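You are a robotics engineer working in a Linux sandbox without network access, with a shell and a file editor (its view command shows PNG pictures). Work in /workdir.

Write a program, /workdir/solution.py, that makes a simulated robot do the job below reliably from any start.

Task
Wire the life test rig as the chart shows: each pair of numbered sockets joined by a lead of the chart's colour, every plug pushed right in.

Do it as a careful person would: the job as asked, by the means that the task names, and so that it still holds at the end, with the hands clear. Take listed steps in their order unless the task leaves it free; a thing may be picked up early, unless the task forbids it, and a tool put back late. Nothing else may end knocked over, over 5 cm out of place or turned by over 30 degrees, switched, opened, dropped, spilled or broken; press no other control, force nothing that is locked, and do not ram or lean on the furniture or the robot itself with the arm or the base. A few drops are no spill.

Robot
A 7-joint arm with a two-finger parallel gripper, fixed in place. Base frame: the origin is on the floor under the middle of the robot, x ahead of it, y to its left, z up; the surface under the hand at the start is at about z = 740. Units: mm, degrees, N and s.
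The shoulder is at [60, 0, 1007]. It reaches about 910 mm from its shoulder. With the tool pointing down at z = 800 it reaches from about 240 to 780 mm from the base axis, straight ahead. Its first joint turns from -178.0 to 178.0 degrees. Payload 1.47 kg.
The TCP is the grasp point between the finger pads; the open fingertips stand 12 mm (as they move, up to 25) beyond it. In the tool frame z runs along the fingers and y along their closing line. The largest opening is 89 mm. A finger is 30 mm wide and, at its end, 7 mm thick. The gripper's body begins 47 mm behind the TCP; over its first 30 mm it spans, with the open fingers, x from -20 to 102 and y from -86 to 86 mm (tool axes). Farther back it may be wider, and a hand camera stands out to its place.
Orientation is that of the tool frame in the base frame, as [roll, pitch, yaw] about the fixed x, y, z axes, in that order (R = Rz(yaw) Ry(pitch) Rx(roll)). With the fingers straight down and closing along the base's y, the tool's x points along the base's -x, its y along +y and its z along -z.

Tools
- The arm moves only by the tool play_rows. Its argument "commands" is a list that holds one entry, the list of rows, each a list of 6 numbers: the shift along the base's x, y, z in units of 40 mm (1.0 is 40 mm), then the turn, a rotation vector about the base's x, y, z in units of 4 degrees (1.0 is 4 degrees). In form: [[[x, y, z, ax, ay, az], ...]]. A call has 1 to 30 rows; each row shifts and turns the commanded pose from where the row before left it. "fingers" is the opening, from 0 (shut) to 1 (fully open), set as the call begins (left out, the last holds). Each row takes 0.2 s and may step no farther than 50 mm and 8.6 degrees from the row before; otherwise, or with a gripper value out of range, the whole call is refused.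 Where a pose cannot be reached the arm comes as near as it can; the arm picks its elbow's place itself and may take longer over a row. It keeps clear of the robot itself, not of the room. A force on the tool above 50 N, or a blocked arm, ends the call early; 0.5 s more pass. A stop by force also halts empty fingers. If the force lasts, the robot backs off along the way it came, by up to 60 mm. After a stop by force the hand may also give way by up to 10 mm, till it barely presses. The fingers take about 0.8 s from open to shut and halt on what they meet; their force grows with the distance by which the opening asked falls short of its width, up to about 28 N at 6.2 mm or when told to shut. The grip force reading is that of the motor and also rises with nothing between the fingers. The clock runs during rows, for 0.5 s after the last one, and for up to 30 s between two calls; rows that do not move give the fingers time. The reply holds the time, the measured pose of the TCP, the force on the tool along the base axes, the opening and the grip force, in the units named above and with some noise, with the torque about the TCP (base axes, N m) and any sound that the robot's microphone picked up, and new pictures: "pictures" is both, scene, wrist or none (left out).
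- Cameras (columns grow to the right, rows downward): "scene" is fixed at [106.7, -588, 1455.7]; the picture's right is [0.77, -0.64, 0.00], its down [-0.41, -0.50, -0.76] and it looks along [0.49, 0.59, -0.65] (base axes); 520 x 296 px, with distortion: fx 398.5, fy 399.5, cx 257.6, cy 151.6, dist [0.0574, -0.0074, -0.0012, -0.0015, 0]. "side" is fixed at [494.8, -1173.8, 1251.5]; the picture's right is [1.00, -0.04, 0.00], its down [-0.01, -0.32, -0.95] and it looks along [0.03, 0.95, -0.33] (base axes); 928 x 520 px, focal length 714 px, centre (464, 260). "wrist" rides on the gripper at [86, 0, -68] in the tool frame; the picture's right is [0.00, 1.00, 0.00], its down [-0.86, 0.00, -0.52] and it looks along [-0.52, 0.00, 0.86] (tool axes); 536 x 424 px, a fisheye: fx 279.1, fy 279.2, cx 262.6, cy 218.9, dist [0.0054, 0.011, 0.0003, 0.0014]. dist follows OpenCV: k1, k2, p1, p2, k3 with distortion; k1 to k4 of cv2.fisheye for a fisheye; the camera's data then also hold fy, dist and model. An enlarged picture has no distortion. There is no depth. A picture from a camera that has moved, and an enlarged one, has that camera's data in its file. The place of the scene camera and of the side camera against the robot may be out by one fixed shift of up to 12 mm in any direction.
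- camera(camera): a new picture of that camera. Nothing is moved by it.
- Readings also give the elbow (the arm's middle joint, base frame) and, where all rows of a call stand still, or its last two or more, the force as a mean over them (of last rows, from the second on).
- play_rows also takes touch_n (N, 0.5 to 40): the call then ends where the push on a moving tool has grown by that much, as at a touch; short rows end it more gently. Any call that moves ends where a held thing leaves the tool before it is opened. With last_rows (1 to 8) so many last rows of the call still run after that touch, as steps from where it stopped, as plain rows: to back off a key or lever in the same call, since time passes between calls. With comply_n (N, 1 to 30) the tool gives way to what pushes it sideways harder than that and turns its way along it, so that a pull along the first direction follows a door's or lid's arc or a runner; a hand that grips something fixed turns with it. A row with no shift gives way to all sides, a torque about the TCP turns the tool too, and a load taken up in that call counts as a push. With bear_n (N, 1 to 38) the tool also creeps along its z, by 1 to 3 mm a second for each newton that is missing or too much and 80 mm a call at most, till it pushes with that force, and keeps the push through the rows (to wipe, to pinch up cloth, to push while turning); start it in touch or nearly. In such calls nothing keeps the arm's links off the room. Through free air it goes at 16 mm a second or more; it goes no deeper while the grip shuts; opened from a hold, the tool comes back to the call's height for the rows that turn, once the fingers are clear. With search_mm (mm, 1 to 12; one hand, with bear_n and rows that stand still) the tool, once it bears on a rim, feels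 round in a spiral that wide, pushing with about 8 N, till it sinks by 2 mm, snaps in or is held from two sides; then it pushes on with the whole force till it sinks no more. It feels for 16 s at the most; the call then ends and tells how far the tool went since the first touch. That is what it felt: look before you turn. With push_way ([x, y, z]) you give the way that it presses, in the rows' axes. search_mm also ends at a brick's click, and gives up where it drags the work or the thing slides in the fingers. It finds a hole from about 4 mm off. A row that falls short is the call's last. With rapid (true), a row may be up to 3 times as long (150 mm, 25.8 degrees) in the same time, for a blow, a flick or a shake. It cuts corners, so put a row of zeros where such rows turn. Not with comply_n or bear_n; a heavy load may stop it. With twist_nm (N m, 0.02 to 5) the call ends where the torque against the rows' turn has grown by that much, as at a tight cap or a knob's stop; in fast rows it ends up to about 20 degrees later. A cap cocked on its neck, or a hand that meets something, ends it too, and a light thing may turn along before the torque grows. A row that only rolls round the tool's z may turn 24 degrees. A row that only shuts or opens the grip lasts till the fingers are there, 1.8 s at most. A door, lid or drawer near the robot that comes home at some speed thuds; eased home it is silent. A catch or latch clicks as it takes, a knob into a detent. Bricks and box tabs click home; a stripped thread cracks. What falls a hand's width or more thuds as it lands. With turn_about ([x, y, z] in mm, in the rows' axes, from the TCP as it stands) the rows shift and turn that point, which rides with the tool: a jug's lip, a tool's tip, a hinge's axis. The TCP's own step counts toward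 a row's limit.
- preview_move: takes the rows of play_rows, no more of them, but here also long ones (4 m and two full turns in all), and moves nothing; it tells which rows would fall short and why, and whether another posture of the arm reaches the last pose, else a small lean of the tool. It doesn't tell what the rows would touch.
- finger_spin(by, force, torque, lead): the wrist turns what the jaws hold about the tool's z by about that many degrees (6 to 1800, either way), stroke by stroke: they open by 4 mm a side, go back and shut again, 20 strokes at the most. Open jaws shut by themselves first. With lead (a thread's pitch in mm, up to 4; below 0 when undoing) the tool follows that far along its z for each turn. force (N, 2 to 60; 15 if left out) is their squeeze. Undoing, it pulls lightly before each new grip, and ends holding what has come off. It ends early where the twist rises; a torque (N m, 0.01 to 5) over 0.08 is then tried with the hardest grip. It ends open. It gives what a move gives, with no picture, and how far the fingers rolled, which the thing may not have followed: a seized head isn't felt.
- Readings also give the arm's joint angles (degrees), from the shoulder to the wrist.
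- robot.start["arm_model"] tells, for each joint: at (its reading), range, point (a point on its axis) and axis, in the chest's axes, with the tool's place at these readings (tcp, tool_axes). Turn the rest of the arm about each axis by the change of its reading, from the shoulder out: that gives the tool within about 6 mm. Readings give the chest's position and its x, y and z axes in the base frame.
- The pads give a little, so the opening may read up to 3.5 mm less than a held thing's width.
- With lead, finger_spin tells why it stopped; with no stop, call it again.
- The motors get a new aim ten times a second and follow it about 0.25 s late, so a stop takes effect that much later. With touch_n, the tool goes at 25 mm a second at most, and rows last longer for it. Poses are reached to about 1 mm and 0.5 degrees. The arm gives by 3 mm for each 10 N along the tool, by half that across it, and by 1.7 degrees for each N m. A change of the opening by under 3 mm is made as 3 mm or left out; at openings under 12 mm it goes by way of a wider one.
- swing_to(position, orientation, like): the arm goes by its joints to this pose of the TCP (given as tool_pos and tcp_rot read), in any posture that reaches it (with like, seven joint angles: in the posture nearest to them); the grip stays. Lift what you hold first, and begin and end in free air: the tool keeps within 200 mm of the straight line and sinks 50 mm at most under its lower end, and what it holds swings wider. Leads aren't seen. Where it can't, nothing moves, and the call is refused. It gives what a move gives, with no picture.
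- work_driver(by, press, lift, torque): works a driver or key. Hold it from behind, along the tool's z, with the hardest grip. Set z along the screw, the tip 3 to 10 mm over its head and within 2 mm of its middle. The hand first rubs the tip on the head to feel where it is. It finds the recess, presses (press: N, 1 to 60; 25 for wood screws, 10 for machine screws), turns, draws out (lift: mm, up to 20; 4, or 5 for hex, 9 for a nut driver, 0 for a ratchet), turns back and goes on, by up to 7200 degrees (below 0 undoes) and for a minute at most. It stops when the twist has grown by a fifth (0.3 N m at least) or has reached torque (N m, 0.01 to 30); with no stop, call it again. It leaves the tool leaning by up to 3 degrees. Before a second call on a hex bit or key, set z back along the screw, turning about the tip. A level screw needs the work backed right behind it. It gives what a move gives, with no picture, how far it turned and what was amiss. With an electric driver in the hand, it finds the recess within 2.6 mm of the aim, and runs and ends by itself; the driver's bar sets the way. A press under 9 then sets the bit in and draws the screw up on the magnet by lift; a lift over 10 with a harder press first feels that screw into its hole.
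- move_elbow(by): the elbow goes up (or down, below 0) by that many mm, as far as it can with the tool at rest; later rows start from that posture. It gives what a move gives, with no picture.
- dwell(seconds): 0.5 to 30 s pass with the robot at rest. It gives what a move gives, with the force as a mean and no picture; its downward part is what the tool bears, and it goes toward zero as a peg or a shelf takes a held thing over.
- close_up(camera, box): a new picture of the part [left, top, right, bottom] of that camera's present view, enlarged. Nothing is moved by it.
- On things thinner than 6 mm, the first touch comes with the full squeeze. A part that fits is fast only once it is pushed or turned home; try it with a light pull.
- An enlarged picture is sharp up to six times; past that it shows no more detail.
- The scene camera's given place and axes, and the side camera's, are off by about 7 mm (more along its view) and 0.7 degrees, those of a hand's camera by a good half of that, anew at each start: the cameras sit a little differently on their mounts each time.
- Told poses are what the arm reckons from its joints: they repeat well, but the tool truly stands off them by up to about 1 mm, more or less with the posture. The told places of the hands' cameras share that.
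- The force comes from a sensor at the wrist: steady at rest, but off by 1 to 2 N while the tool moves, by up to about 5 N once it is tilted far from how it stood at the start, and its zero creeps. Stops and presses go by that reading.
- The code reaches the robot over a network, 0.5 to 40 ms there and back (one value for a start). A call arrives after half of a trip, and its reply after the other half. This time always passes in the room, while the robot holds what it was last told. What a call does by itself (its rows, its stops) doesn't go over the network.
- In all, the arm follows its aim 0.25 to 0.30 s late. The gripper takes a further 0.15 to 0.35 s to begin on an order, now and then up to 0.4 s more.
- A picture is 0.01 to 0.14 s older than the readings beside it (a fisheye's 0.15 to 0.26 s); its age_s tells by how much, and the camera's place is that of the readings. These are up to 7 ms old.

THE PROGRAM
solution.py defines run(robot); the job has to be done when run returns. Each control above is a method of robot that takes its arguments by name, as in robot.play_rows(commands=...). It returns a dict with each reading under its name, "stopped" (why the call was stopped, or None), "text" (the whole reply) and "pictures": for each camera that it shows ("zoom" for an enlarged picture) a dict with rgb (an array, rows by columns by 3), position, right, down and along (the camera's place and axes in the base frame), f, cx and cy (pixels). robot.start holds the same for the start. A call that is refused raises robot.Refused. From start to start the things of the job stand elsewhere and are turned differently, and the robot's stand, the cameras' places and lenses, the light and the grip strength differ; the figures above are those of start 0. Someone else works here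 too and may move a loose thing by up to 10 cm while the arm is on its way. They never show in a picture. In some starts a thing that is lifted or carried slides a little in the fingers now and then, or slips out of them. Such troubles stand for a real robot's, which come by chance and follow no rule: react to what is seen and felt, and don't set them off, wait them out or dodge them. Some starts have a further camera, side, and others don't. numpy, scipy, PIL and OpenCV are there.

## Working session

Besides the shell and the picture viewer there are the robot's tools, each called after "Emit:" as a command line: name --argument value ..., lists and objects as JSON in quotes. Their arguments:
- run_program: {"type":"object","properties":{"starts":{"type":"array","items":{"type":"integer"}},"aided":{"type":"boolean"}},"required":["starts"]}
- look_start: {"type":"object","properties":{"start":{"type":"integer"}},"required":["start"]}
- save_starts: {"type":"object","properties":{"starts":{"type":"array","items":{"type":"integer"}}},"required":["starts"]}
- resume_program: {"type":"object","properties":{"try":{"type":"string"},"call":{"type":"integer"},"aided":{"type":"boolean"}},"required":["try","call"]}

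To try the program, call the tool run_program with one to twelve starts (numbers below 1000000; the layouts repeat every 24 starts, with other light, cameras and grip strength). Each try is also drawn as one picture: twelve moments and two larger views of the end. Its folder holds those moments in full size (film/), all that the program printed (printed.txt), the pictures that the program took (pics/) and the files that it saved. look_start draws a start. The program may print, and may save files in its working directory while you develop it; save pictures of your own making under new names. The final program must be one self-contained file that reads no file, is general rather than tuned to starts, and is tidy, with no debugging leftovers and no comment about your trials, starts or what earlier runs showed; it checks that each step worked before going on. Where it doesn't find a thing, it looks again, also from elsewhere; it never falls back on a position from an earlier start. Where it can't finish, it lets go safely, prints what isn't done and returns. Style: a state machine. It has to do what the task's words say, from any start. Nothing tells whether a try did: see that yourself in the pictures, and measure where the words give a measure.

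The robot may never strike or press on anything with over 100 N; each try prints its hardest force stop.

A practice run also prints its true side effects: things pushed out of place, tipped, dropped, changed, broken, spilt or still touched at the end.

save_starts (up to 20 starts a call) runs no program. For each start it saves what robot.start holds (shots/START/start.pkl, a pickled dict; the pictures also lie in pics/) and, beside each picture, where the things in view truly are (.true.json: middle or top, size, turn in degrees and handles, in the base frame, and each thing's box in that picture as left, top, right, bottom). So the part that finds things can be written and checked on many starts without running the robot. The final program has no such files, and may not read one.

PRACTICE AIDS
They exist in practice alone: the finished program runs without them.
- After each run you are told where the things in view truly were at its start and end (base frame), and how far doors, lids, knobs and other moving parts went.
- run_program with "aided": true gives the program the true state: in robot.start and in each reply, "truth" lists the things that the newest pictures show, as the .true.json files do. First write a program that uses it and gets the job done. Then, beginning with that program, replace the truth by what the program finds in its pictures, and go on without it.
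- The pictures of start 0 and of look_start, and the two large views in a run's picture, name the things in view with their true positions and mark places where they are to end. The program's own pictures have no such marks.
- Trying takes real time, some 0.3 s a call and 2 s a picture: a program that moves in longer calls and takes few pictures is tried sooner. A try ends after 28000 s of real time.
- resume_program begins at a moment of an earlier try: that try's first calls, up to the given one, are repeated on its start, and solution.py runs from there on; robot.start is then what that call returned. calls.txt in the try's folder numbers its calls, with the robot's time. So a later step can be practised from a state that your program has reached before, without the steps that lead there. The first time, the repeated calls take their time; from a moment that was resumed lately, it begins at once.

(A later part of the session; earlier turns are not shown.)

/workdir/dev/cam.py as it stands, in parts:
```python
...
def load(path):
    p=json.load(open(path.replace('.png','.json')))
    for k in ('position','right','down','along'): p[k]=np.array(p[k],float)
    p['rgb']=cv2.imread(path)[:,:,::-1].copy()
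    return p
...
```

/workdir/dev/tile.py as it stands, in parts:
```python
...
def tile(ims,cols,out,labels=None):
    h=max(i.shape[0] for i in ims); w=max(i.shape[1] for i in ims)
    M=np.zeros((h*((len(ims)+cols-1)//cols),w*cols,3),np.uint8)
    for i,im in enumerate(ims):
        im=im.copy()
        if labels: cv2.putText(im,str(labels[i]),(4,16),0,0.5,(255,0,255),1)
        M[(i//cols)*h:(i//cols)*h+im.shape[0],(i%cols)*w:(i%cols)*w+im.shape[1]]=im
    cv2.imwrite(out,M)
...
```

```bash
cd /workdir; cat dev/ba.py; cat dev/show.py; cat dev/tile.py; cat solution.py | tail -60; cat start0/pics/000_wrist.json; ls shots/0 shots/0/pics
```

```text
from cam import *
import pickle
from scipy.optimize import least_squares
from scipy.spatial.transform import Rotation as Rot
np.set_printoptions(precision=2,suppress=True,linewidth=200)
L=pickle.load(open('../runs/004_start0/log.pkl','rb'))
Z=[l for l in L if l['cam']=='zoom']
man=[{8:(586,218),7:(720,206),9:(457,231)},{4:(1441,255),3:(1565,277)},{3:(590,740),2:(711,671),4:(489,797)},{3:(1333,719),2:(1477,706),1:(1627,691)},{3:(682,1008),2:(740,899)},{8:(1376,1173),7:(1483,1119),6:(1616,1052)},{12:(475,1662),11:(578,1604),10:(700,1536)},{14:(1321,1599),13:(1455,1567),12:(1601,1533)}]
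obs=[]
for i,(l,m) in enumerate(zip(Z,man)):
    g=cv2.GaussianBlur(l['pic']['rgb'].mean(2).astype(np.float32),(0,0),0.7)
    for k,(u,v) in m.items():
        u=(u%429)/0.8; v=(v%429)/0.8
        n,lab,st,c=cv2.connectedComponentsWithStats((g<75).astype(np.uint8))
        j=lab[int(v),int(u)]
        obs.append((i,k,c[j] if 0<st[j,4]<400 and j>0 else np.array([u,v]))); print(i,k,(u,v),c[j],st[j,4])
def corr(p,x):
    q=dict(p); A=axes(p); q['position']=p['position']+x[:3]@A
    B=Rot.from_rotvec(np.radians(x[3:6])).as_matrix()@A
    q['right'],q['down'],q['along']=B; return q
def res(x):
    cam=x[:6]; o=x[6:9]; yaw=np.radians(x[9]); pitch=x[10]
    r=[]
    for i,k,uv in obs:
        X=o+(k-8.5)*pitch*np.array([np.sin(yaw),-np.cos(yaw),0])
        r.append(proj(corr(Z[i]['pic'],cam),X)[0]-uv)
    return np.r_[np.concatenate(r),cam[:3]/4,cam[3:]/0.4]
s=least_squares(res,np.r_[np.zeros(6),470,30,762,6,42])
print(s.x, np.sqrt(np.diag(np.linalg.inv(s.jac.T@s.jac))));print(s.fun.reshape(-1,2).T)
pickle.dump(s.x,open('ba0.pkl','wb'))
import sys,pickle,glob,cv2
from tile import tile
R=sorted(glob.glob('/workdir/runs/*'))[-1] if sys.argv[1]=='-' else glob.glob(f'/workdir/runs/{sys.argv[1]}*')[0]
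L=pickle.load(open(R+'/log.pkl','rb'))
def kind(l):
    if l['cam']!='zoom': return l['cam']
    return 'wz' if l['pic']['rgb'].shape[1]==536 else 'sz'
ks=sys.argv[2].split(','); cols=int(sys.argv[3]); sc=float(sys.argv[4])
I=[i for i,l in enumerate(L) if kind(l) in ks]
if len(sys.argv)>6: I=eval('I['+sys.argv[6]+']')
tile([cv2.resize(L[i]['pic']['rgb'][:,:,::-1],None,fx=sc,fy=sc,interpolation=cv2.INTER_AREA) for i in I],cols,'/workdir/dev/'+(sys.argv[5] if len(sys.argv)>5 else 't.png'),I)
import sys, cv2, numpy as np
def tile(ims,cols,out,labels=None):
    h=max(i.shape[0] for i in ims); w=max(i.shape[1] for i in ims)
    M=np.zeros((h*((len(ims)+cols-1)//cols),w*cols,3),np.uint8)
    for i,im in enumerate(ims):
        im=im.copy()
        if labels: cv2.putText(im,str(labels[i]),(4,16),0,0.5,(255,0,255),1)
        M[(i//cols)*h:(i//cols)*h+im.shape[0],(i%cols)*w:(i%cols)*w+im.shape[1]]=im
    cv2.imwrite(out,M)
if __name__=='__main__':
    cols=int(sys.argv[1]); sc=float(sys.argv[2]); fs=sys.argv[3:]
    tile([cv2.resize(cv2.imread(f),None,fx=sc,fy=sc,interpolation=cv2.INTER_AREA if sc<1 else cv2.INTER_CUBIC) for f in fs],cols,'/workdir/dev/t.png',[f.split('/')[-1] for f in fs])
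import numpy as np, pickle, time
from scipy.spatial.transform import Rotation as Rot
np.set_printoptions(precision=2,suppress=True,linewidth=200)
def Rof(r): return Rot.from_euler('xyz', r['tcp_rot'], degrees=True).as_matrix()
def down(yaw=0, pitch=0):
    R=np.diag([-1.,1,-1])
    return Rot.from_euler('z',yaw,degrees=True).as_matrix()@Rot.from_euler('y',pitch,degrees=True).as_matrix()@R
def short(r):
    return ' '.join(f"{k}={r.get(k)}" for k in ('time_s','tool_pos','tcp_rot','ft_force','wrist_torque','width','grip_force','joint angles','stopped'))
class A:
    def __init__(s,robot):
        s.r=robot; s.last=robot.start; s.p=np.array(s.last['tool_pos']); s.R=Rof(s.last); s.log=[]
    def sync(s): s.p=np.array(s.last['tool_pos']); s.R=Rof(s.last)
    def go(s,p,R=None,step=40,rest=2,**k):
        R=s.R if R is None else R
        d=np.array(p,float)-s.p; w=Rot.from_matrix(R@s.R.T).as_rotvec(degrees=True)
        n=int(max(1,np.ceil(np.linalg.norm(d)/step*1.2),np.ceil(np.linalg.norm(w)/8*1.2)))
        wt=np.ones(n+1); wt[0]=wt[-1]=.5; wt/=wt.sum()
        rows=[list(np.r_[d*a/40,w*a/4]) for a in wt]+[[0.]*6]*rest
        s.last=s.r.play_rows(commands=[rows],**k)
        s.p=np.array(p,float); s.R=R
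        print('go',(np.array([ex,ey,ez])@(s.p-sock(s.k))),rel(s.last,s.k)) if hasattr(s,'k') else print('go',np.round(p,1),short(s.last))
        if s.last['stopped']: print(s.last['text']); s.sync()
        s.keep(s.last)
        return s.last
    def keep(s,r):
        for c,p in r.get('pictures',{}).items(): s.log.append(dict(cam=c,pic=p,pos=s.last['tool_pos'],rot=s.last['tcp_rot'],width=s.last['width']))
    def zoom(s,box,cam='wrist'):
        r=s.r.close_up(camera=cam,box=[int(b) for b in box]); s.keep(r); return r['pictures']['zoom']
    def cam(s,cam):
        r=s.r.camera(camera=cam); s.keep(r); return r['pictures'][cam]
    def save(s): pickle.dump(s.log,open('log.pkl','wb'))
def pj(p,X):
    q=(np.array(X)-p['position'])@np.array([p['right'],p['down'],p['along']]).T
    return q[:2]/q[2]*p['f']+[p['cx'],p['cy']]
def swing(a,p,yaw):
    R=down(yaw); j1=np.degrees(np.arctan2(p[1],p[0]-60)); j7=(j1-yaw)%360-180
    a.last=a.r.swing_to(position=list(map(float,p)),orientation=list(Rot.from_matrix(R).as_euler('xyz',degrees=True)),like=[j1,10,0,100,0,70,float(np.clip(j7,-170,170))])
    a.p=np.array(p,float); a.R=R; print('swing',short(a.last))
def sidez(a,X,s=100):
    u,v=pj(a.r.start['pictures']['side'],X); a.zoom([u-s*1.75,v-s,u+s*1.75,v+s],'side')
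yaw0=6.28; O=np.array([465.44,29.2,761.3]); ex=np.array([np.cos(np.radians(yaw0)),np.sin(np.radians(yaw0)),0]); ey=np.array([-ex[1],ex[0],0]); ez=np.array([0,0,1.])
def sock(k): return O-ey*(k-8.5)*42
def rel(r,k):
    p=np.array(r['tool_pos'])-sock(k); f=np.array(r['ft_force']); M=np.array([ex,ey,ez])
    e=Rot.from_matrix(Rof(r)@down(yaw0).T).as_rotvec(degrees=True)
    return f"t={r['time_s']} p={M@p} f={M@f} rot={M@e} tq={M@np.array(r['wrist_torque'])} w={r['width']} {r['stopped'] or ''}"
def run(robot):
    a=A(robot); t=time.time(); a.k=11
    s=sock(11); a.p=s-ex*42+ez*19.5; a.R=down(yaw0)
    for dy,dz,F in ((0,0,16),(0,-1.5,16),(0,1.5,16),(1.5,0,16),(-1.5,-1.5,20),(2.5,2,20)):
        a.go(s-ex*42+ez*(20+dz)+ey*(0.6+dy),down(yaw0)); a.go(a.p+ex*3)
        r=robot.play_rows(commands=[[[0]*6]*4],bear_n=F,search_mm=4,push_way=list(ex)); print(dy,dz,F,rel(r,11)); print({k:v for k,v in r.items() if k in('heard','mean force','the tool went since the first touch')})
        a.last=r; a.sync()
        a.zoom([215,245,310,340])
        a.go(a.p-ex*30,down(yaw0),step=5); print(a.last.get('heard'))
    a.go(s-ex*42+ez*20+ey*0.6,down(yaw0)); a.zoom([215,245,310,340])
    r=robot.play_rows(commands=[[list(ex*1.5/40)+[0,0,0]]*26],touch_n=16); print(rel(r,11)); print(r['text'])
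    a.save(); print(time.time()-t)
{"position": [375.1, -20.3, 1079.9], "right": [0.001, 1.0, 0.0002], "down": [0.8546, -0.0009, 0.5192], "along": [0.5192, -0.0004, -0.8546], "f": 279.1, "cx": 262.6, "cy": 218.9, "fy": 279.2, "dist": [0.0054, 0.011, 0.0003, 0.0014], "model": "fisheye", "age_s": 0.162}shots/0:
pics
start.pkl

shots/0/pics:
000_scene.json
000_scene.png
000_scene.true.json
000_side.json
000_side.png
000_side.true.json
000_wrist.json
000_wrist.png
000_wrist.true.json
```

View /workdir/start0/pics/000_scene.png

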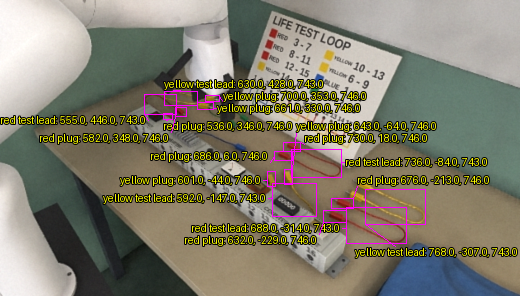

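View /workdir/start0/pics/000_wrist.png

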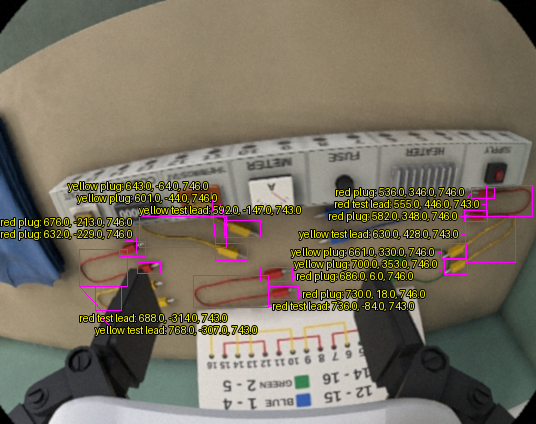

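View /workdir/start0/pics/000_side.png

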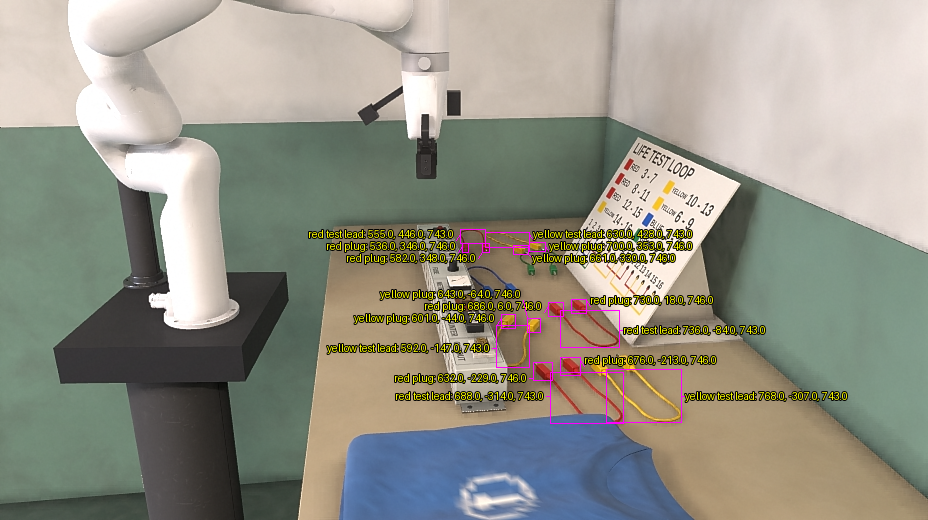

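```bash
cd /workdir/dev; python3 - <<'E'
import pickle,cv2,numpy as np
from tile import tile
ims=[]
for s in range(12):
    d=pickle.load(open(f'../shots/{s}/start.pkl','rb'))
    ims.append(d['pictures']['wrist']['rgb'][:,:,::-1]); 
tile(ims,4,'t.png',range(12))
for s in range(24):
    d=pickle.load(open(f'../shots/{s}/start.pkl','rb'))
    print(s,d['tool_pos'],d['tcp_rot'],d['joint angles'],d['chest position'],np.round(d['pictures']['scene']['position']))
print(d.keys()); print(d['arm_model'])
E
```

```text
0 [462.0, -20.5, 1012.2] [180.0, 0.1, 179.9] [68.1, -32.1, -58.3, 123.0, -27.7, 76.8, -158.9] [-0.0, 0.2, 1007.0] [ 107. -588. 1456.]
1 [291.6, 446.5, 1097.0] [180.0, 0.0, -179.7] [61.4, 5.3, 1.2, 89.3, -0.1, 85.4, -117.6] [0.1, 0.2, 1007.0] [ 127. -332. 1627.]
2 [376.1, -110.4, 1089.0] [180.0, 0.0, 180.0] [-84.9, -44.3, 42.6, 121.1, 28.3, 94.0, 130.5] [0.1, -0.1, 1007.1] [  38. -701. 1207.]
3 [351.8, 401.5, 1108.3] [180.0, 0.0, -180.0] [53.5, 4.3, 0.6, 88.6, -0.1, 87.1, -126.0] [-0.2, -0.1, 1006.8] [ 148. -516. 1571.]
4 [491.1, -24.3, 1035.9] [-179.9, 0.0, -180.0] [84.0, -37.8, -67.2, 113.2, -34.6, 84.7, -154.3] [0.1, 0.1, 1007.1] [  60. -718. 1153.]
5 [423.6, 326.0, 1048.6] [180.0, 0.1, 179.9] [40.1, 1.6, 1.8, 101.6, -0.1, 76.7, -138.0] [-0.0, 0.2, 1007.0] [ 153. -405. 1628.]
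6 [411.0, -213.3, 1025.7] [-180.0, 0.0, -180.0] [-40.2, -13.2, 8.1, 121.0, 1.9, 72.1, 147.0] [-0.0, 0.1, 1007.1] [ 167. -720. 1227.]
7 [380.8, 1.8, 1085.1] [-180.0, 0.0, 180.0] [75.5, -54.3, -43.9, 122.7, -34.9, 100.1, -140.8] [0.1, -0.0, 1006.9] [  15. -580. 1398.]
8 [379.1, 368.5, 1076.0] [180.0, 0.0, 180.0] [49.2, 1.7, -0.1, 97.1, 0.0, 81.2, -130.9] [0.0, 0.2, 1007.0] [ 126. -379. 1612.]
9 [363.6, 145.0, 1009.8] [180.0, 0.0, 179.9] [66.2, -33.8, -32.9, 135.2, -18.2, 74.8, -137.1] [0.0, 0.0, 1007.0] [ -38. -551. 1436.]
10 [297.8, 307.5, 1039.1] [180.0, -0.1, 179.9] [51.3, -17.4, 0.8, 122.8, 0.3, 74.7, -127.9] [0.1, -0.1, 1006.9] [ 233. -757. 1190.]
11 [373.3, -240.4, 1112.3] [-180.0, 0.0, 179.9] [-36.6, -15.5, -0.8, 109.1, -0.2, 86.4, 142.8] [-0.0, 0.1, 1006.9] [-300. -497. 1473.]
12 [356.7, -25.1, 1111.7] [-179.9, 0.0, -179.9] [72.8, -57.7, -39.7, 120.4, -34.4, 106.9, -142.4] [0.0, -0.0, 1007.0] [  56. -682. 1185.]
13 [346.2, 404.9, 1084.8] [-180.0, 0.0, -180.0] [52.4, 3.5, 2.5, 93.5, -0.2, 83.0, -125.1] [-0.1, 0.1, 1007.0] [  34. -617. 1249.]
14 [347.2, 126.7, 1059.7] [-180.0, 0.0, 180.0] [63.8, -38.3, -28.6, 130.4, -17.3, 84.6, -137.7] [0.0, -0.1, 1007.0] [ 665. -416. 1145.]
15 [389.4, -49.1, 1058.6] [179.9, 0.1, -179.9] [65.2, -52.7, -46.9, 125.8, -35.6, 94.8, -151.3] [-0.1, 0.0, 1006.8] [  90. -553. 1351.]
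16 [251.8, -363.7, 1015.9] [-180.0, 0.0, 180.0] [-61.7, -12.8, -0.5, 122.3, -0.1, 70.5, 117.9] [-0.0, 0.1, 1007.0] [-348. -448. 1344.]
17 [384.6, -195.1, 1086.9] [180.0, 0.0, 180.0] [-38.1, -19.3, 5.8, 116.6, 2.0, 82.7, 147.1] [-0.1, 0.0, 1007.1] [-304. -327. 1491.]
18 [349.6, 400.8, 1100.1] [180.0, 0.0, 180.0] [51.3, 3.7, 3.0, 90.8, -0.2, 85.6, -125.7] [-0.1, -0.0, 1007.0] [  29. -487. 1457.]
19 [454.3, -50.9, 1079.8] [180.0, 0.0, 179.9] [76.7, -43.5, -57.3, 112.1, -35.5, 94.1, -154.7] [-0.1, -0.0, 1007.0] [ 178. -704. 1180.]
20 [388.4, 51.5, 1061.5] [-180.0, -0.1, -180.0] [76.0, -47.5, -44.6, 126.0, -31.1, 91.7, -138.6] [0.2, 0.3, 1007.0] [ 214. -692. 1169.]
21 [363.6, 123.2, 1114.8] [180.0, 0.0, -180.0] [70.0, -35.7, -32.1, 118.3, -18.1, 93.0, -137.9] [0.0, 0.2, 1007.4] [  42. -623. 1202.]
22 [449.8, 108.5, 1026.5] [-180.0, 0.0, -180.0] [57.4, -18.3, -36.7, 121.7, -11.2, 73.4, -154.6] [-0.0, -0.1, 1007.1] [  97. -585. 1427.]
23 [221.1, -318.1, 1010.1] [179.9, 0.0, 179.9] [-63.3, -23.4, 0.2, 132.6, 0.1, 70.8, 116.9] [-0.2, 0.1, 1007.0] [-406. -675. 1214.]
dict_keys(['stopped', 'text', 'time_s', 'tool_pos', 'tcp_rot', 'ft_force', 'wrist_torque', 'width', 'grip_force', 'joint angles', 'elbow', 'chest position', 'chest axes', 'pictures', 'arm_model'])
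{'at': [-63.33, -23.39, 0.17, 132.63, 0.08, 70.81, 116.91], 'range': [[-175.0, 175.0], [-116.0, 118.0], [-175.0, 175.0], [-3.0, 181.0], [-175.0, 175.0], [-95.0, 178.0], [-175.0, 175.0]], 'point': [[60.0, 0.0, 0.0], [60.0, 0.0, 0.0], [7.8, 103.9, 268.9], [29.6, 60.9, 289.8], [187.0, -250.4, 250.1], [187.0, -250.4, 250.1], [221.2, -318.2, 153.0]], 'axis': [[0.0, 0.0, 1.0], [0.8936, 0.4489, 0.0], [-0.1782, 0.3547, 0.9178], [0.8924, 0.4513, -0.0012], [0.4257, -0.8427, -0.3296], [0.8926, 0.4508, 0.0002], [-0.0002, 0.001, -1.0]], 'slides': [False, False, False, False, False, False, False], 'tcp': [221.2, -318.0, 3.2], 'tool_axes': [[-1.0, 0.002, 0.0002], [0.002, 1.0, 0.001], [-0.0002, 0.001, -1.0]]}
```

View /workdir/dev/t.png

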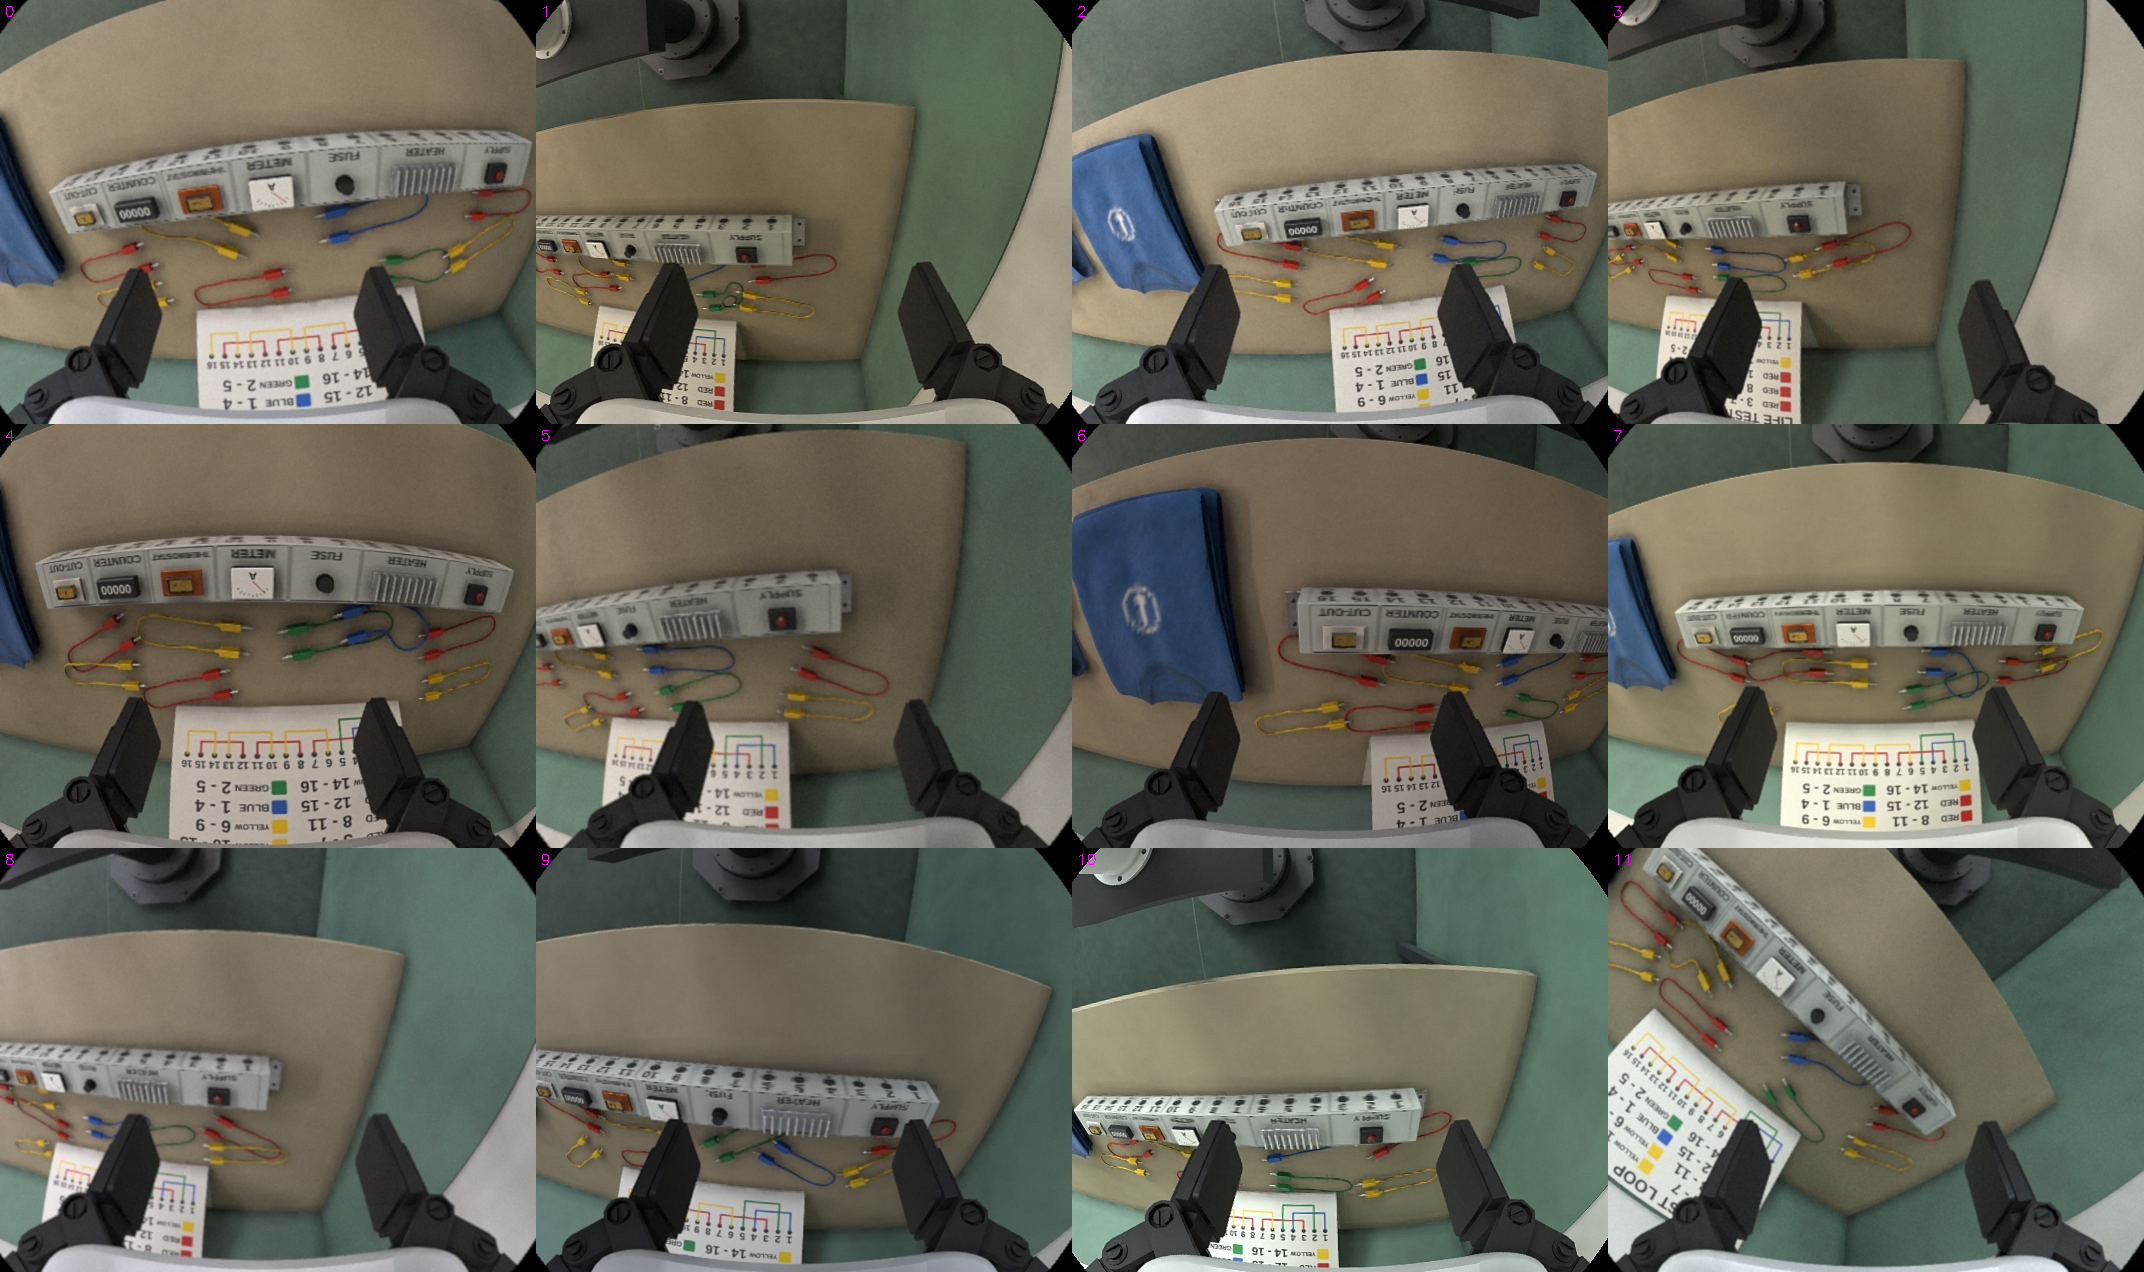

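```bash
cd /workdir/dev; python3 - <<'E'
import json,numpy as np
t=json.load(open('../shots/9/pics/000_side.true.json'))
print(json.dumps(t)[:1500])
for s in range(24):
    seen={}
    for c in ('side','scene','wrist'):
        t=json.load(open(f'../shots/{s}/pics/000_{c}.true.json'))
        L=t if isinstance(t,list) else t.get('things',t)
        for o in L:
            if 'lead' in o['name']: seen[(o['name'],tuple(o.get('middle',o.get('top'))))]=o['size']
    print(s,[ (k[0][0],[int(x) for x in v]) for k,v in seen.items()])
E
```

```text
{"time_s": 0.0, "things": [{"name": "red test lead", "centre": [624.0, 382.0, 743.0], "corners": [[609.0, 311.0, 746.0], [655.0, 316.0, 746.0], [630.0, 438.0, 742.0], [600.0, 431.0, 742.0]], "top_z": 746.0}, {"name": "red plug", "centre": [612.0, 281.0, 746.0], "size": [13.0, 13.0, 46.0], "yaw": -174.0, "tilt": 90, "foot_top_z": [740.0, 753.0]}, {"name": "red plug", "centre": [658.0, 286.0, 746.0], "size": [13.0, 13.0, 46.0], "yaw": -174.0, "tilt": 90, "foot_top_z": [740.0, 753.0], "box": [428, 257, 438, 264]}, {"name": "red test lead", "centre": [714.0, -181.0, 743.0], "corners": [[698.0, -235.0, 742.0], [735.0, -233.0, 742.0], [736.0, -111.0, 746.0], [690.0, -111.0, 746.0]], "top_z": 746.0, "box": [517, 304, 562, 329]}, {"name": "red plug", "centre": [690.0, -81.0, 746.0], "size": [13.0, 13.0, 46.0], "yaw": 0.0, "tilt": 90, "foot_top_z": [740.0, 753.0], "box": [505, 300, 517, 310]}, {"name": "red plug", "centre": [736.0, -81.0, 746.0], "size": [13.0, 13.0, 46.0], "yaw": 0.0, "tilt": 90, "foot_top_z": [740.0, 753.0], "box": [521, 297, 533, 306]}, {"name": "red test lead", "centre": [568.0, -351.0, 743.0], "corners": [[560.0, -406.0, 742.0], [616.0, -296.0, 746.0], [574.0, -278.0, 746.0], [530.0, -390.0, 742.0]], "top_z": 746.0, "box":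 [512, 344, 543, 377]}, {"name": "red plug", "centre": [586.0, -251.0, 746.0], "size": [13.0, 13.0, 46.0], "yaw": -24.0, "tilt": 90, "foot_top_z": [740.0, 753.0], "box": [507, 334, 515, 346]}, {"name": "red plug", "centre": [628.0, -269.0, 746.0Traceback (most recent call last):
  File "<stdin>", line 10, in <module>
KeyError: 'size'
```

```bash
cd /workdir/dev; python3 - <<'E'
import json,numpy as np
for s in range(24):
    seen={}
    for c in ('side','scene','wrist'):
        t=json.load(open(f'../shots/{s}/pics/000_{c}.true.json'))
        for o in t['things']:
            if 'lead' in o['name']:
                c_=np.array(o['corners']); seen[(o['name'],tuple(o['centre']))]=sorted([int(np.linalg.norm(c_[i]-c_[i-1])) for i in range(len(c_))])
    print(s,[ (k[0][0],v) for k,v in seen.items()])
E
python3 - <<'E'
import pickle,cv2,numpy as np,sys
sys.path.insert(0,'/workdir/dev')
from tile import tile
ims=[]
for s in (1,2,5,7,9,8):
    d=pickle.load(open(f'/workdir/shots/{s}/start.pkl','rb'))
    ims.append(cv2.resize(d['pictures']['side']['rgb'][:,:,::-1],None,fx=1,fy=1)); 
tile(ims,2,'/workdir/dev/t.png',(1,2,5,7,9,8))
E
```

```text
0 [('r', [30, 46, 121, 125]), ('r', [37, 45, 122, 124]), ('r', [33, 45, 120, 123]), ('y', [30, 46, 124, 127]), ('y', [33, 45, 118, 123]), ('y', [37, 46, 122, 123])]
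1 [('r', [31, 45, 120, 124]), ('r', [37, 46, 121, 123]), ('r', [46, 54, 106, 108]), ('y', [29, 46, 124, 127]), ('y', [41, 45, 113, 114]), ('y', [36, 45, 121, 123])]
2 [('r', [31, 46, 121, 124]), ('r', [31, 46, 119, 130]), ('r', [34, 45, 119, 123]), ('y', [29, 45, 124, 127]), ('y', [36, 45, 120, 120]), ('y', [37, 46, 121, 124])]
3 [('r', [33, 45, 120, 121]), ('r', [37, 46, 121, 124]), ('r', [34, 45, 120, 123]), ('y', [30, 45, 124, 128]), ('y', [32, 46, 118, 124]), ('y', [37, 45, 121, 124])]
4 [('r', [31, 46, 119, 125]), ('r', [37, 46, 122, 124]), ('r', [34, 45, 120, 122]), ('y', [30, 46, 124, 128]), ('y', [37, 46, 120, 120]), ('y', [37, 46, 122, 124])]
5 [('r', [30, 46, 120, 124]), ('r', [45, 48, 109, 119]), ('r', [34, 45, 120, 123]), ('y', [29, 45, 124, 128]), ('y', [37, 46, 119, 120]), ('y', [36, 45, 122, 124])]
6 [('r', [30, 46, 120, 124]), ('r', [46, 46, 116, 117]), ('r', [36, 46, 119, 120]), ('y', [30, 45, 124, 127]), ('y', [33, 45, 119, 123]), ('y', [36, 45, 122, 124])]
7 [('r', [26, 46, 121, 129]), ('r', [36, 46, 116, 127]), ('r', [34, 45, 119, 122]), ('y', [29, 45, 124, 128]), ('y', [33, 46, 120, 123]), ('y', [37, 45, 121, 124])]
8 [('r', [30, 45, 120, 125]), ('r', [37, 45, 121, 123]), ('r', [33, 46, 120, 122]), ('y', [30, 46, 124, 127]), ('y', [46, 54, 104, 109]), ('y', [36, 46, 121, 123])]
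9 [('r', [30, 46, 120, 124]), ('r', [37, 46, 122, 124]), ('r', [34, 45, 120, 123]), ('y', [29, 45, 124, 128]), ('y', [33, 46, 120, 123]), ('y', [37, 46, 122, 123])]
10 [('r', [29, 46, 117, 128]), ('r', [36, 45, 122, 123]), ('r', [34, 45, 115, 126]), ('y', [29, 46, 123, 127]), ('y', [37, 46, 116, 123]), ('y', [37, 46, 122, 124])]
11 [('r', [29, 46, 117, 128]), ('r', [36, 46, 122, 123]), ('r', [34, 45, 120, 122]), ('y', [30, 45, 124, 127]), ('y', [47, 69, 72, 111]), ('y', [37, 46, 122, 124])]
12 [('r', [30, 45, 120, 124]), ('r', [33, 48, 121, 127]), ('r', [34, 46, 120, 123]), ('y', [30, 45, 123, 127]), ('y', [34, 44, 119, 123]), ('y', [37, 46, 123, 123])]
13 [('r', [30, 45, 120, 124]), ('r', [37, 45, 122, 124]), ('r', [34, 46, 120, 122]), ('y', [29, 45, 124, 127]), ('y', [46, 77, 83, 98]), ('y', [37, 46, 122, 124])]
14 [('r', [30, 46, 120, 124]), ('r', [37, 45, 121, 124]), ('r', [34, 45, 120, 123]), ('y', [29, 46, 124, 127]), ('y', [37, 46, 119, 120]), ('y', [38, 45, 121, 123])]
15 [('r', [30, 46, 119, 124]), ('r', [37, 45, 121, 124]), ('r', [34, 45, 120, 123]), ('y', [29, 46, 123, 127]), ('y', [33, 47, 115, 127]), ('y', [25, 46, 110, 136])]
16 [('r', [30, 46, 119, 125]), ('r', [37, 46, 122, 123]), ('r', [33, 56, 110, 131]), ('y', [30, 46, 124, 127]), ('y', [36, 45, 120, 120]), ('y', [37, 46, 121, 124])]
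17 [('r', [31, 46, 119, 124]), ('r', [37, 46, 122, 124]), ('r', [34, 46, 120, 123]), ('y', [30, 45, 124, 127]), ('y', [46, 70, 87, 99]), ('y', [36, 45, 122, 124])]
18 [('r', [30, 46, 120, 124]), ('r', [37, 46, 122, 123]), ('r', [33, 45, 120, 122]), ('y', [30, 46, 123, 128]), ('y', [41, 46, 116, 119]), ('y', [37, 46, 121, 124])]
19 [('r', [30, 46, 120, 125]), ('r', [37, 45, 122, 123]), ('r', [33, 46, 120, 123]), ('y', [29, 45, 124, 127]), ('y', [31, 82, 83, 94]), ('y', [37, 45, 121, 124])]
20 [('r', [29, 47, 121, 123]), ('r', [37, 46, 122, 124]), ('r', [34, 45, 119, 122]), ('y', [30, 46, 124, 128]), ('y', [45, 69, 89, 95]), ('y', [37, 46, 122, 123])]
21 [('r', [30, 45, 120, 124]), ('r', [36, 46, 121, 123]), ('r', [34, 46, 120, 123]), ('y', [30, 46, 123, 127]), ('y', [37, 46, 119, 120]), ('y', [36, 46, 122, 123])]
22 [('r', [30, 46, 120, 125]), ('r', [46, 60, 103, 110]), ('r', [34, 45, 120, 122]), ('y', [30, 45, 123, 128]), ('y', [34, 46, 120, 123]), ('y', [36, 45, 121, 124])]
23 [('r', [29, 45, 121, 123]), ('r', [33, 46, 121, 128]), ('r', [33, 46, 118, 125]), ('y', [30, 45, 123, 127]), ('y', [33, 45, 113, 126]), ('y', [37, 46, 121, 123])]
```

View /workdir/dev/t.png

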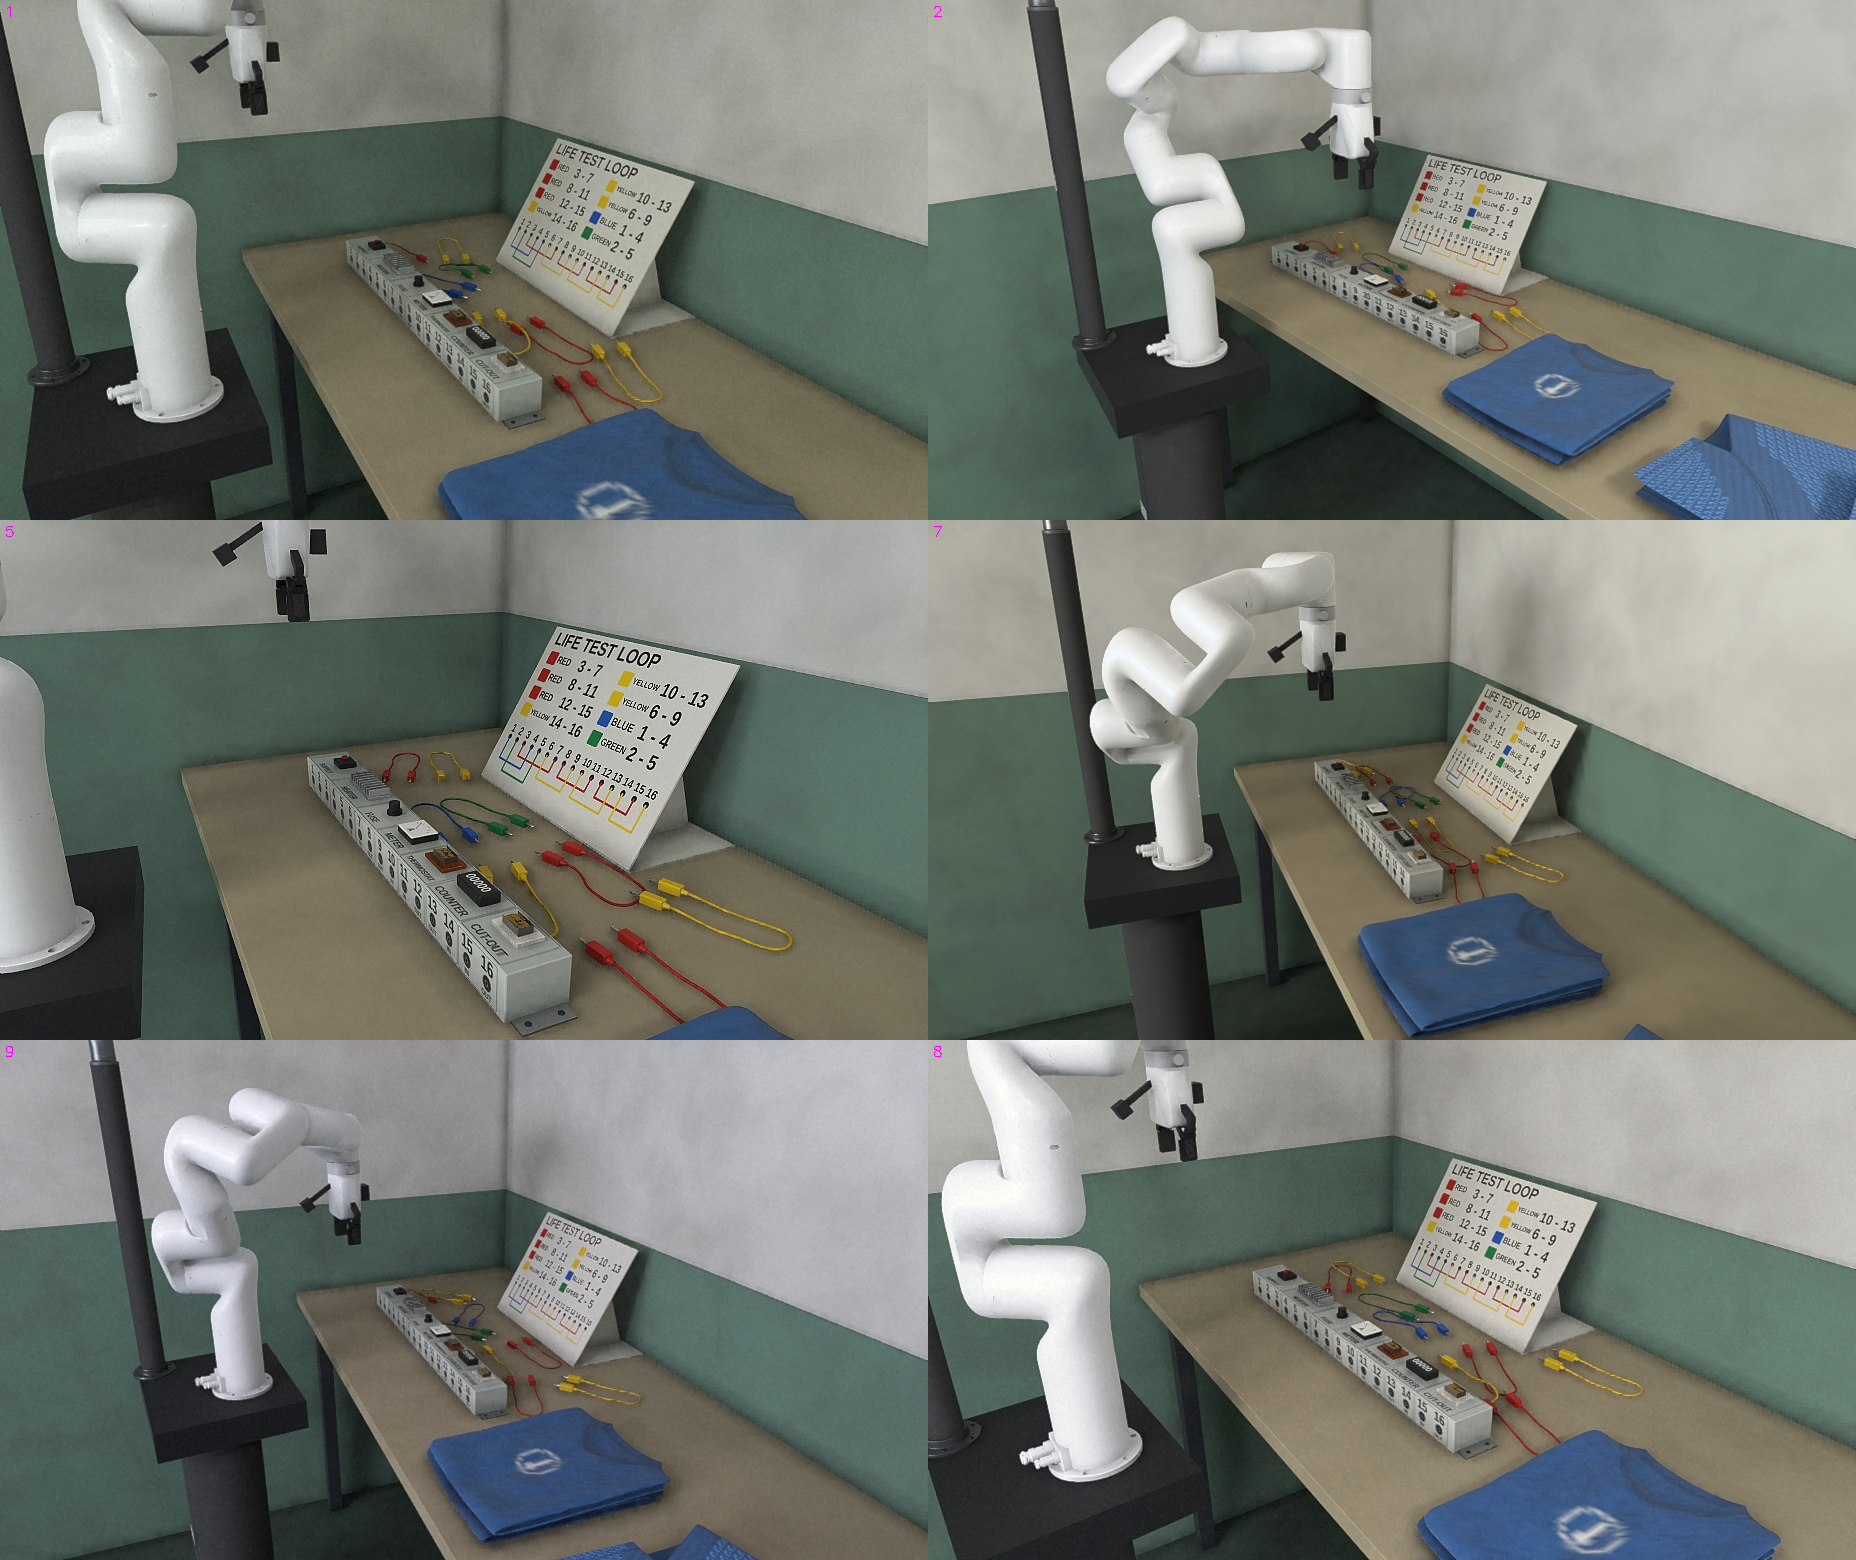

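```bash
cd /workdir/dev; python3 - <<'E'
import json,numpy as np
for s in range(24):
    P={}
    for c in ('side','scene','wrist'):
        t=json.load(open(f'../shots/{s}/pics/000_{c}.true.json'))
        for o in t['things']:
            if 'plug' in o['name']: P[tuple(o['centre'])]=o
    L=list(P.values()); out=[]
    for a,b in zip(L[::2],L[1::2]):
        r=[]
        for o in (a,b):
            h=np.radians(o['yaw']+90); p=np.array(o['centre'][:2])-14*np.array([np.cos(h),np.sin(h)])
            r.append(int(np.hypot(p[0]-60,p[1])+60))
        out.append((a['name'][0],*sorted(r),int(np.linalg.norm(np.subtract(a['centre'],b['centre']))),max(a['centre'][2],b['centre'][2])))
    print(s,[o for o in out if o[2]>750 or o[4]>746 or abs(o[3]-46)>3])
E
```

```text
0 [('y', 745, 790, 45, 746.0)]
1 [('y', 750, 782, 45, 746.0), ('y', 577, 622, 46, 747.0)]
2 [('y', 755, 781, 45, 746.0)]
3 [('r', 674, 720, 46, 747.0)]
4 [('y', 771, 816, 46, 746.0)]
5 [('y', 746, 782, 45, 746.0)]
6 [('y', 762, 808, 45, 746.0)]
7 [('y', 670, 714, 46, 747.0)]
8 [('r', 734, 751, 46, 746.0), ('y', 788, 829, 46, 747.0)]
9 [('y', 761, 806, 45, 746.0)]
10 [('r', 709, 755, 45, 746.0), ('y', 826, 870, 46, 746.0)]
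11 [('r', 715, 760, 45, 746.0), ('y', 788, 834, 46, 746.0)]
12 [('y', 750, 793, 45, 747.0), ('y', 623, 658, 44, 747.0)]
13 [('r', 711, 755, 345, 746.0), ('r', 662, 756, 236, 746.0), ('r', 705, 783, 505, 746.0), ('y', 647, 820, 371, 746.0), ('y', 693, 761, 171, 746.0)]
14 [('r', 758, 803, 45, 747.0), ('r', 722, 768, 46, 746.0)]
15 [('r', 745, 792, 47, 746.0), ('y', 802, 847, 46, 746.0)]
16 [('r', 719, 756, 45, 747.0), ('r', 747, 792, 46, 746.0), ('r', 734, 746, 57, 747.0), ('y', 787, 833, 46, 746.0)]
17 [('r', 731, 777, 46, 746.0), ('y', 775, 812, 46, 746.0)]
18 [('y', 759, 797, 45, 746.0)]
19 [('r', 674, 719, 46, 747.0), ('y', 741, 787, 46, 746.0)]
20 [('r', 735, 780, 45, 746.0), ('y', 802, 839, 46, 746.0)]
21 [('r', 732, 761, 45, 746.0), ('y', 814, 858, 44, 746.0)]
22 [('y', 751, 795, 46, 746.0)]
23 [('y', 743, 787, 45, 746.0)]
```

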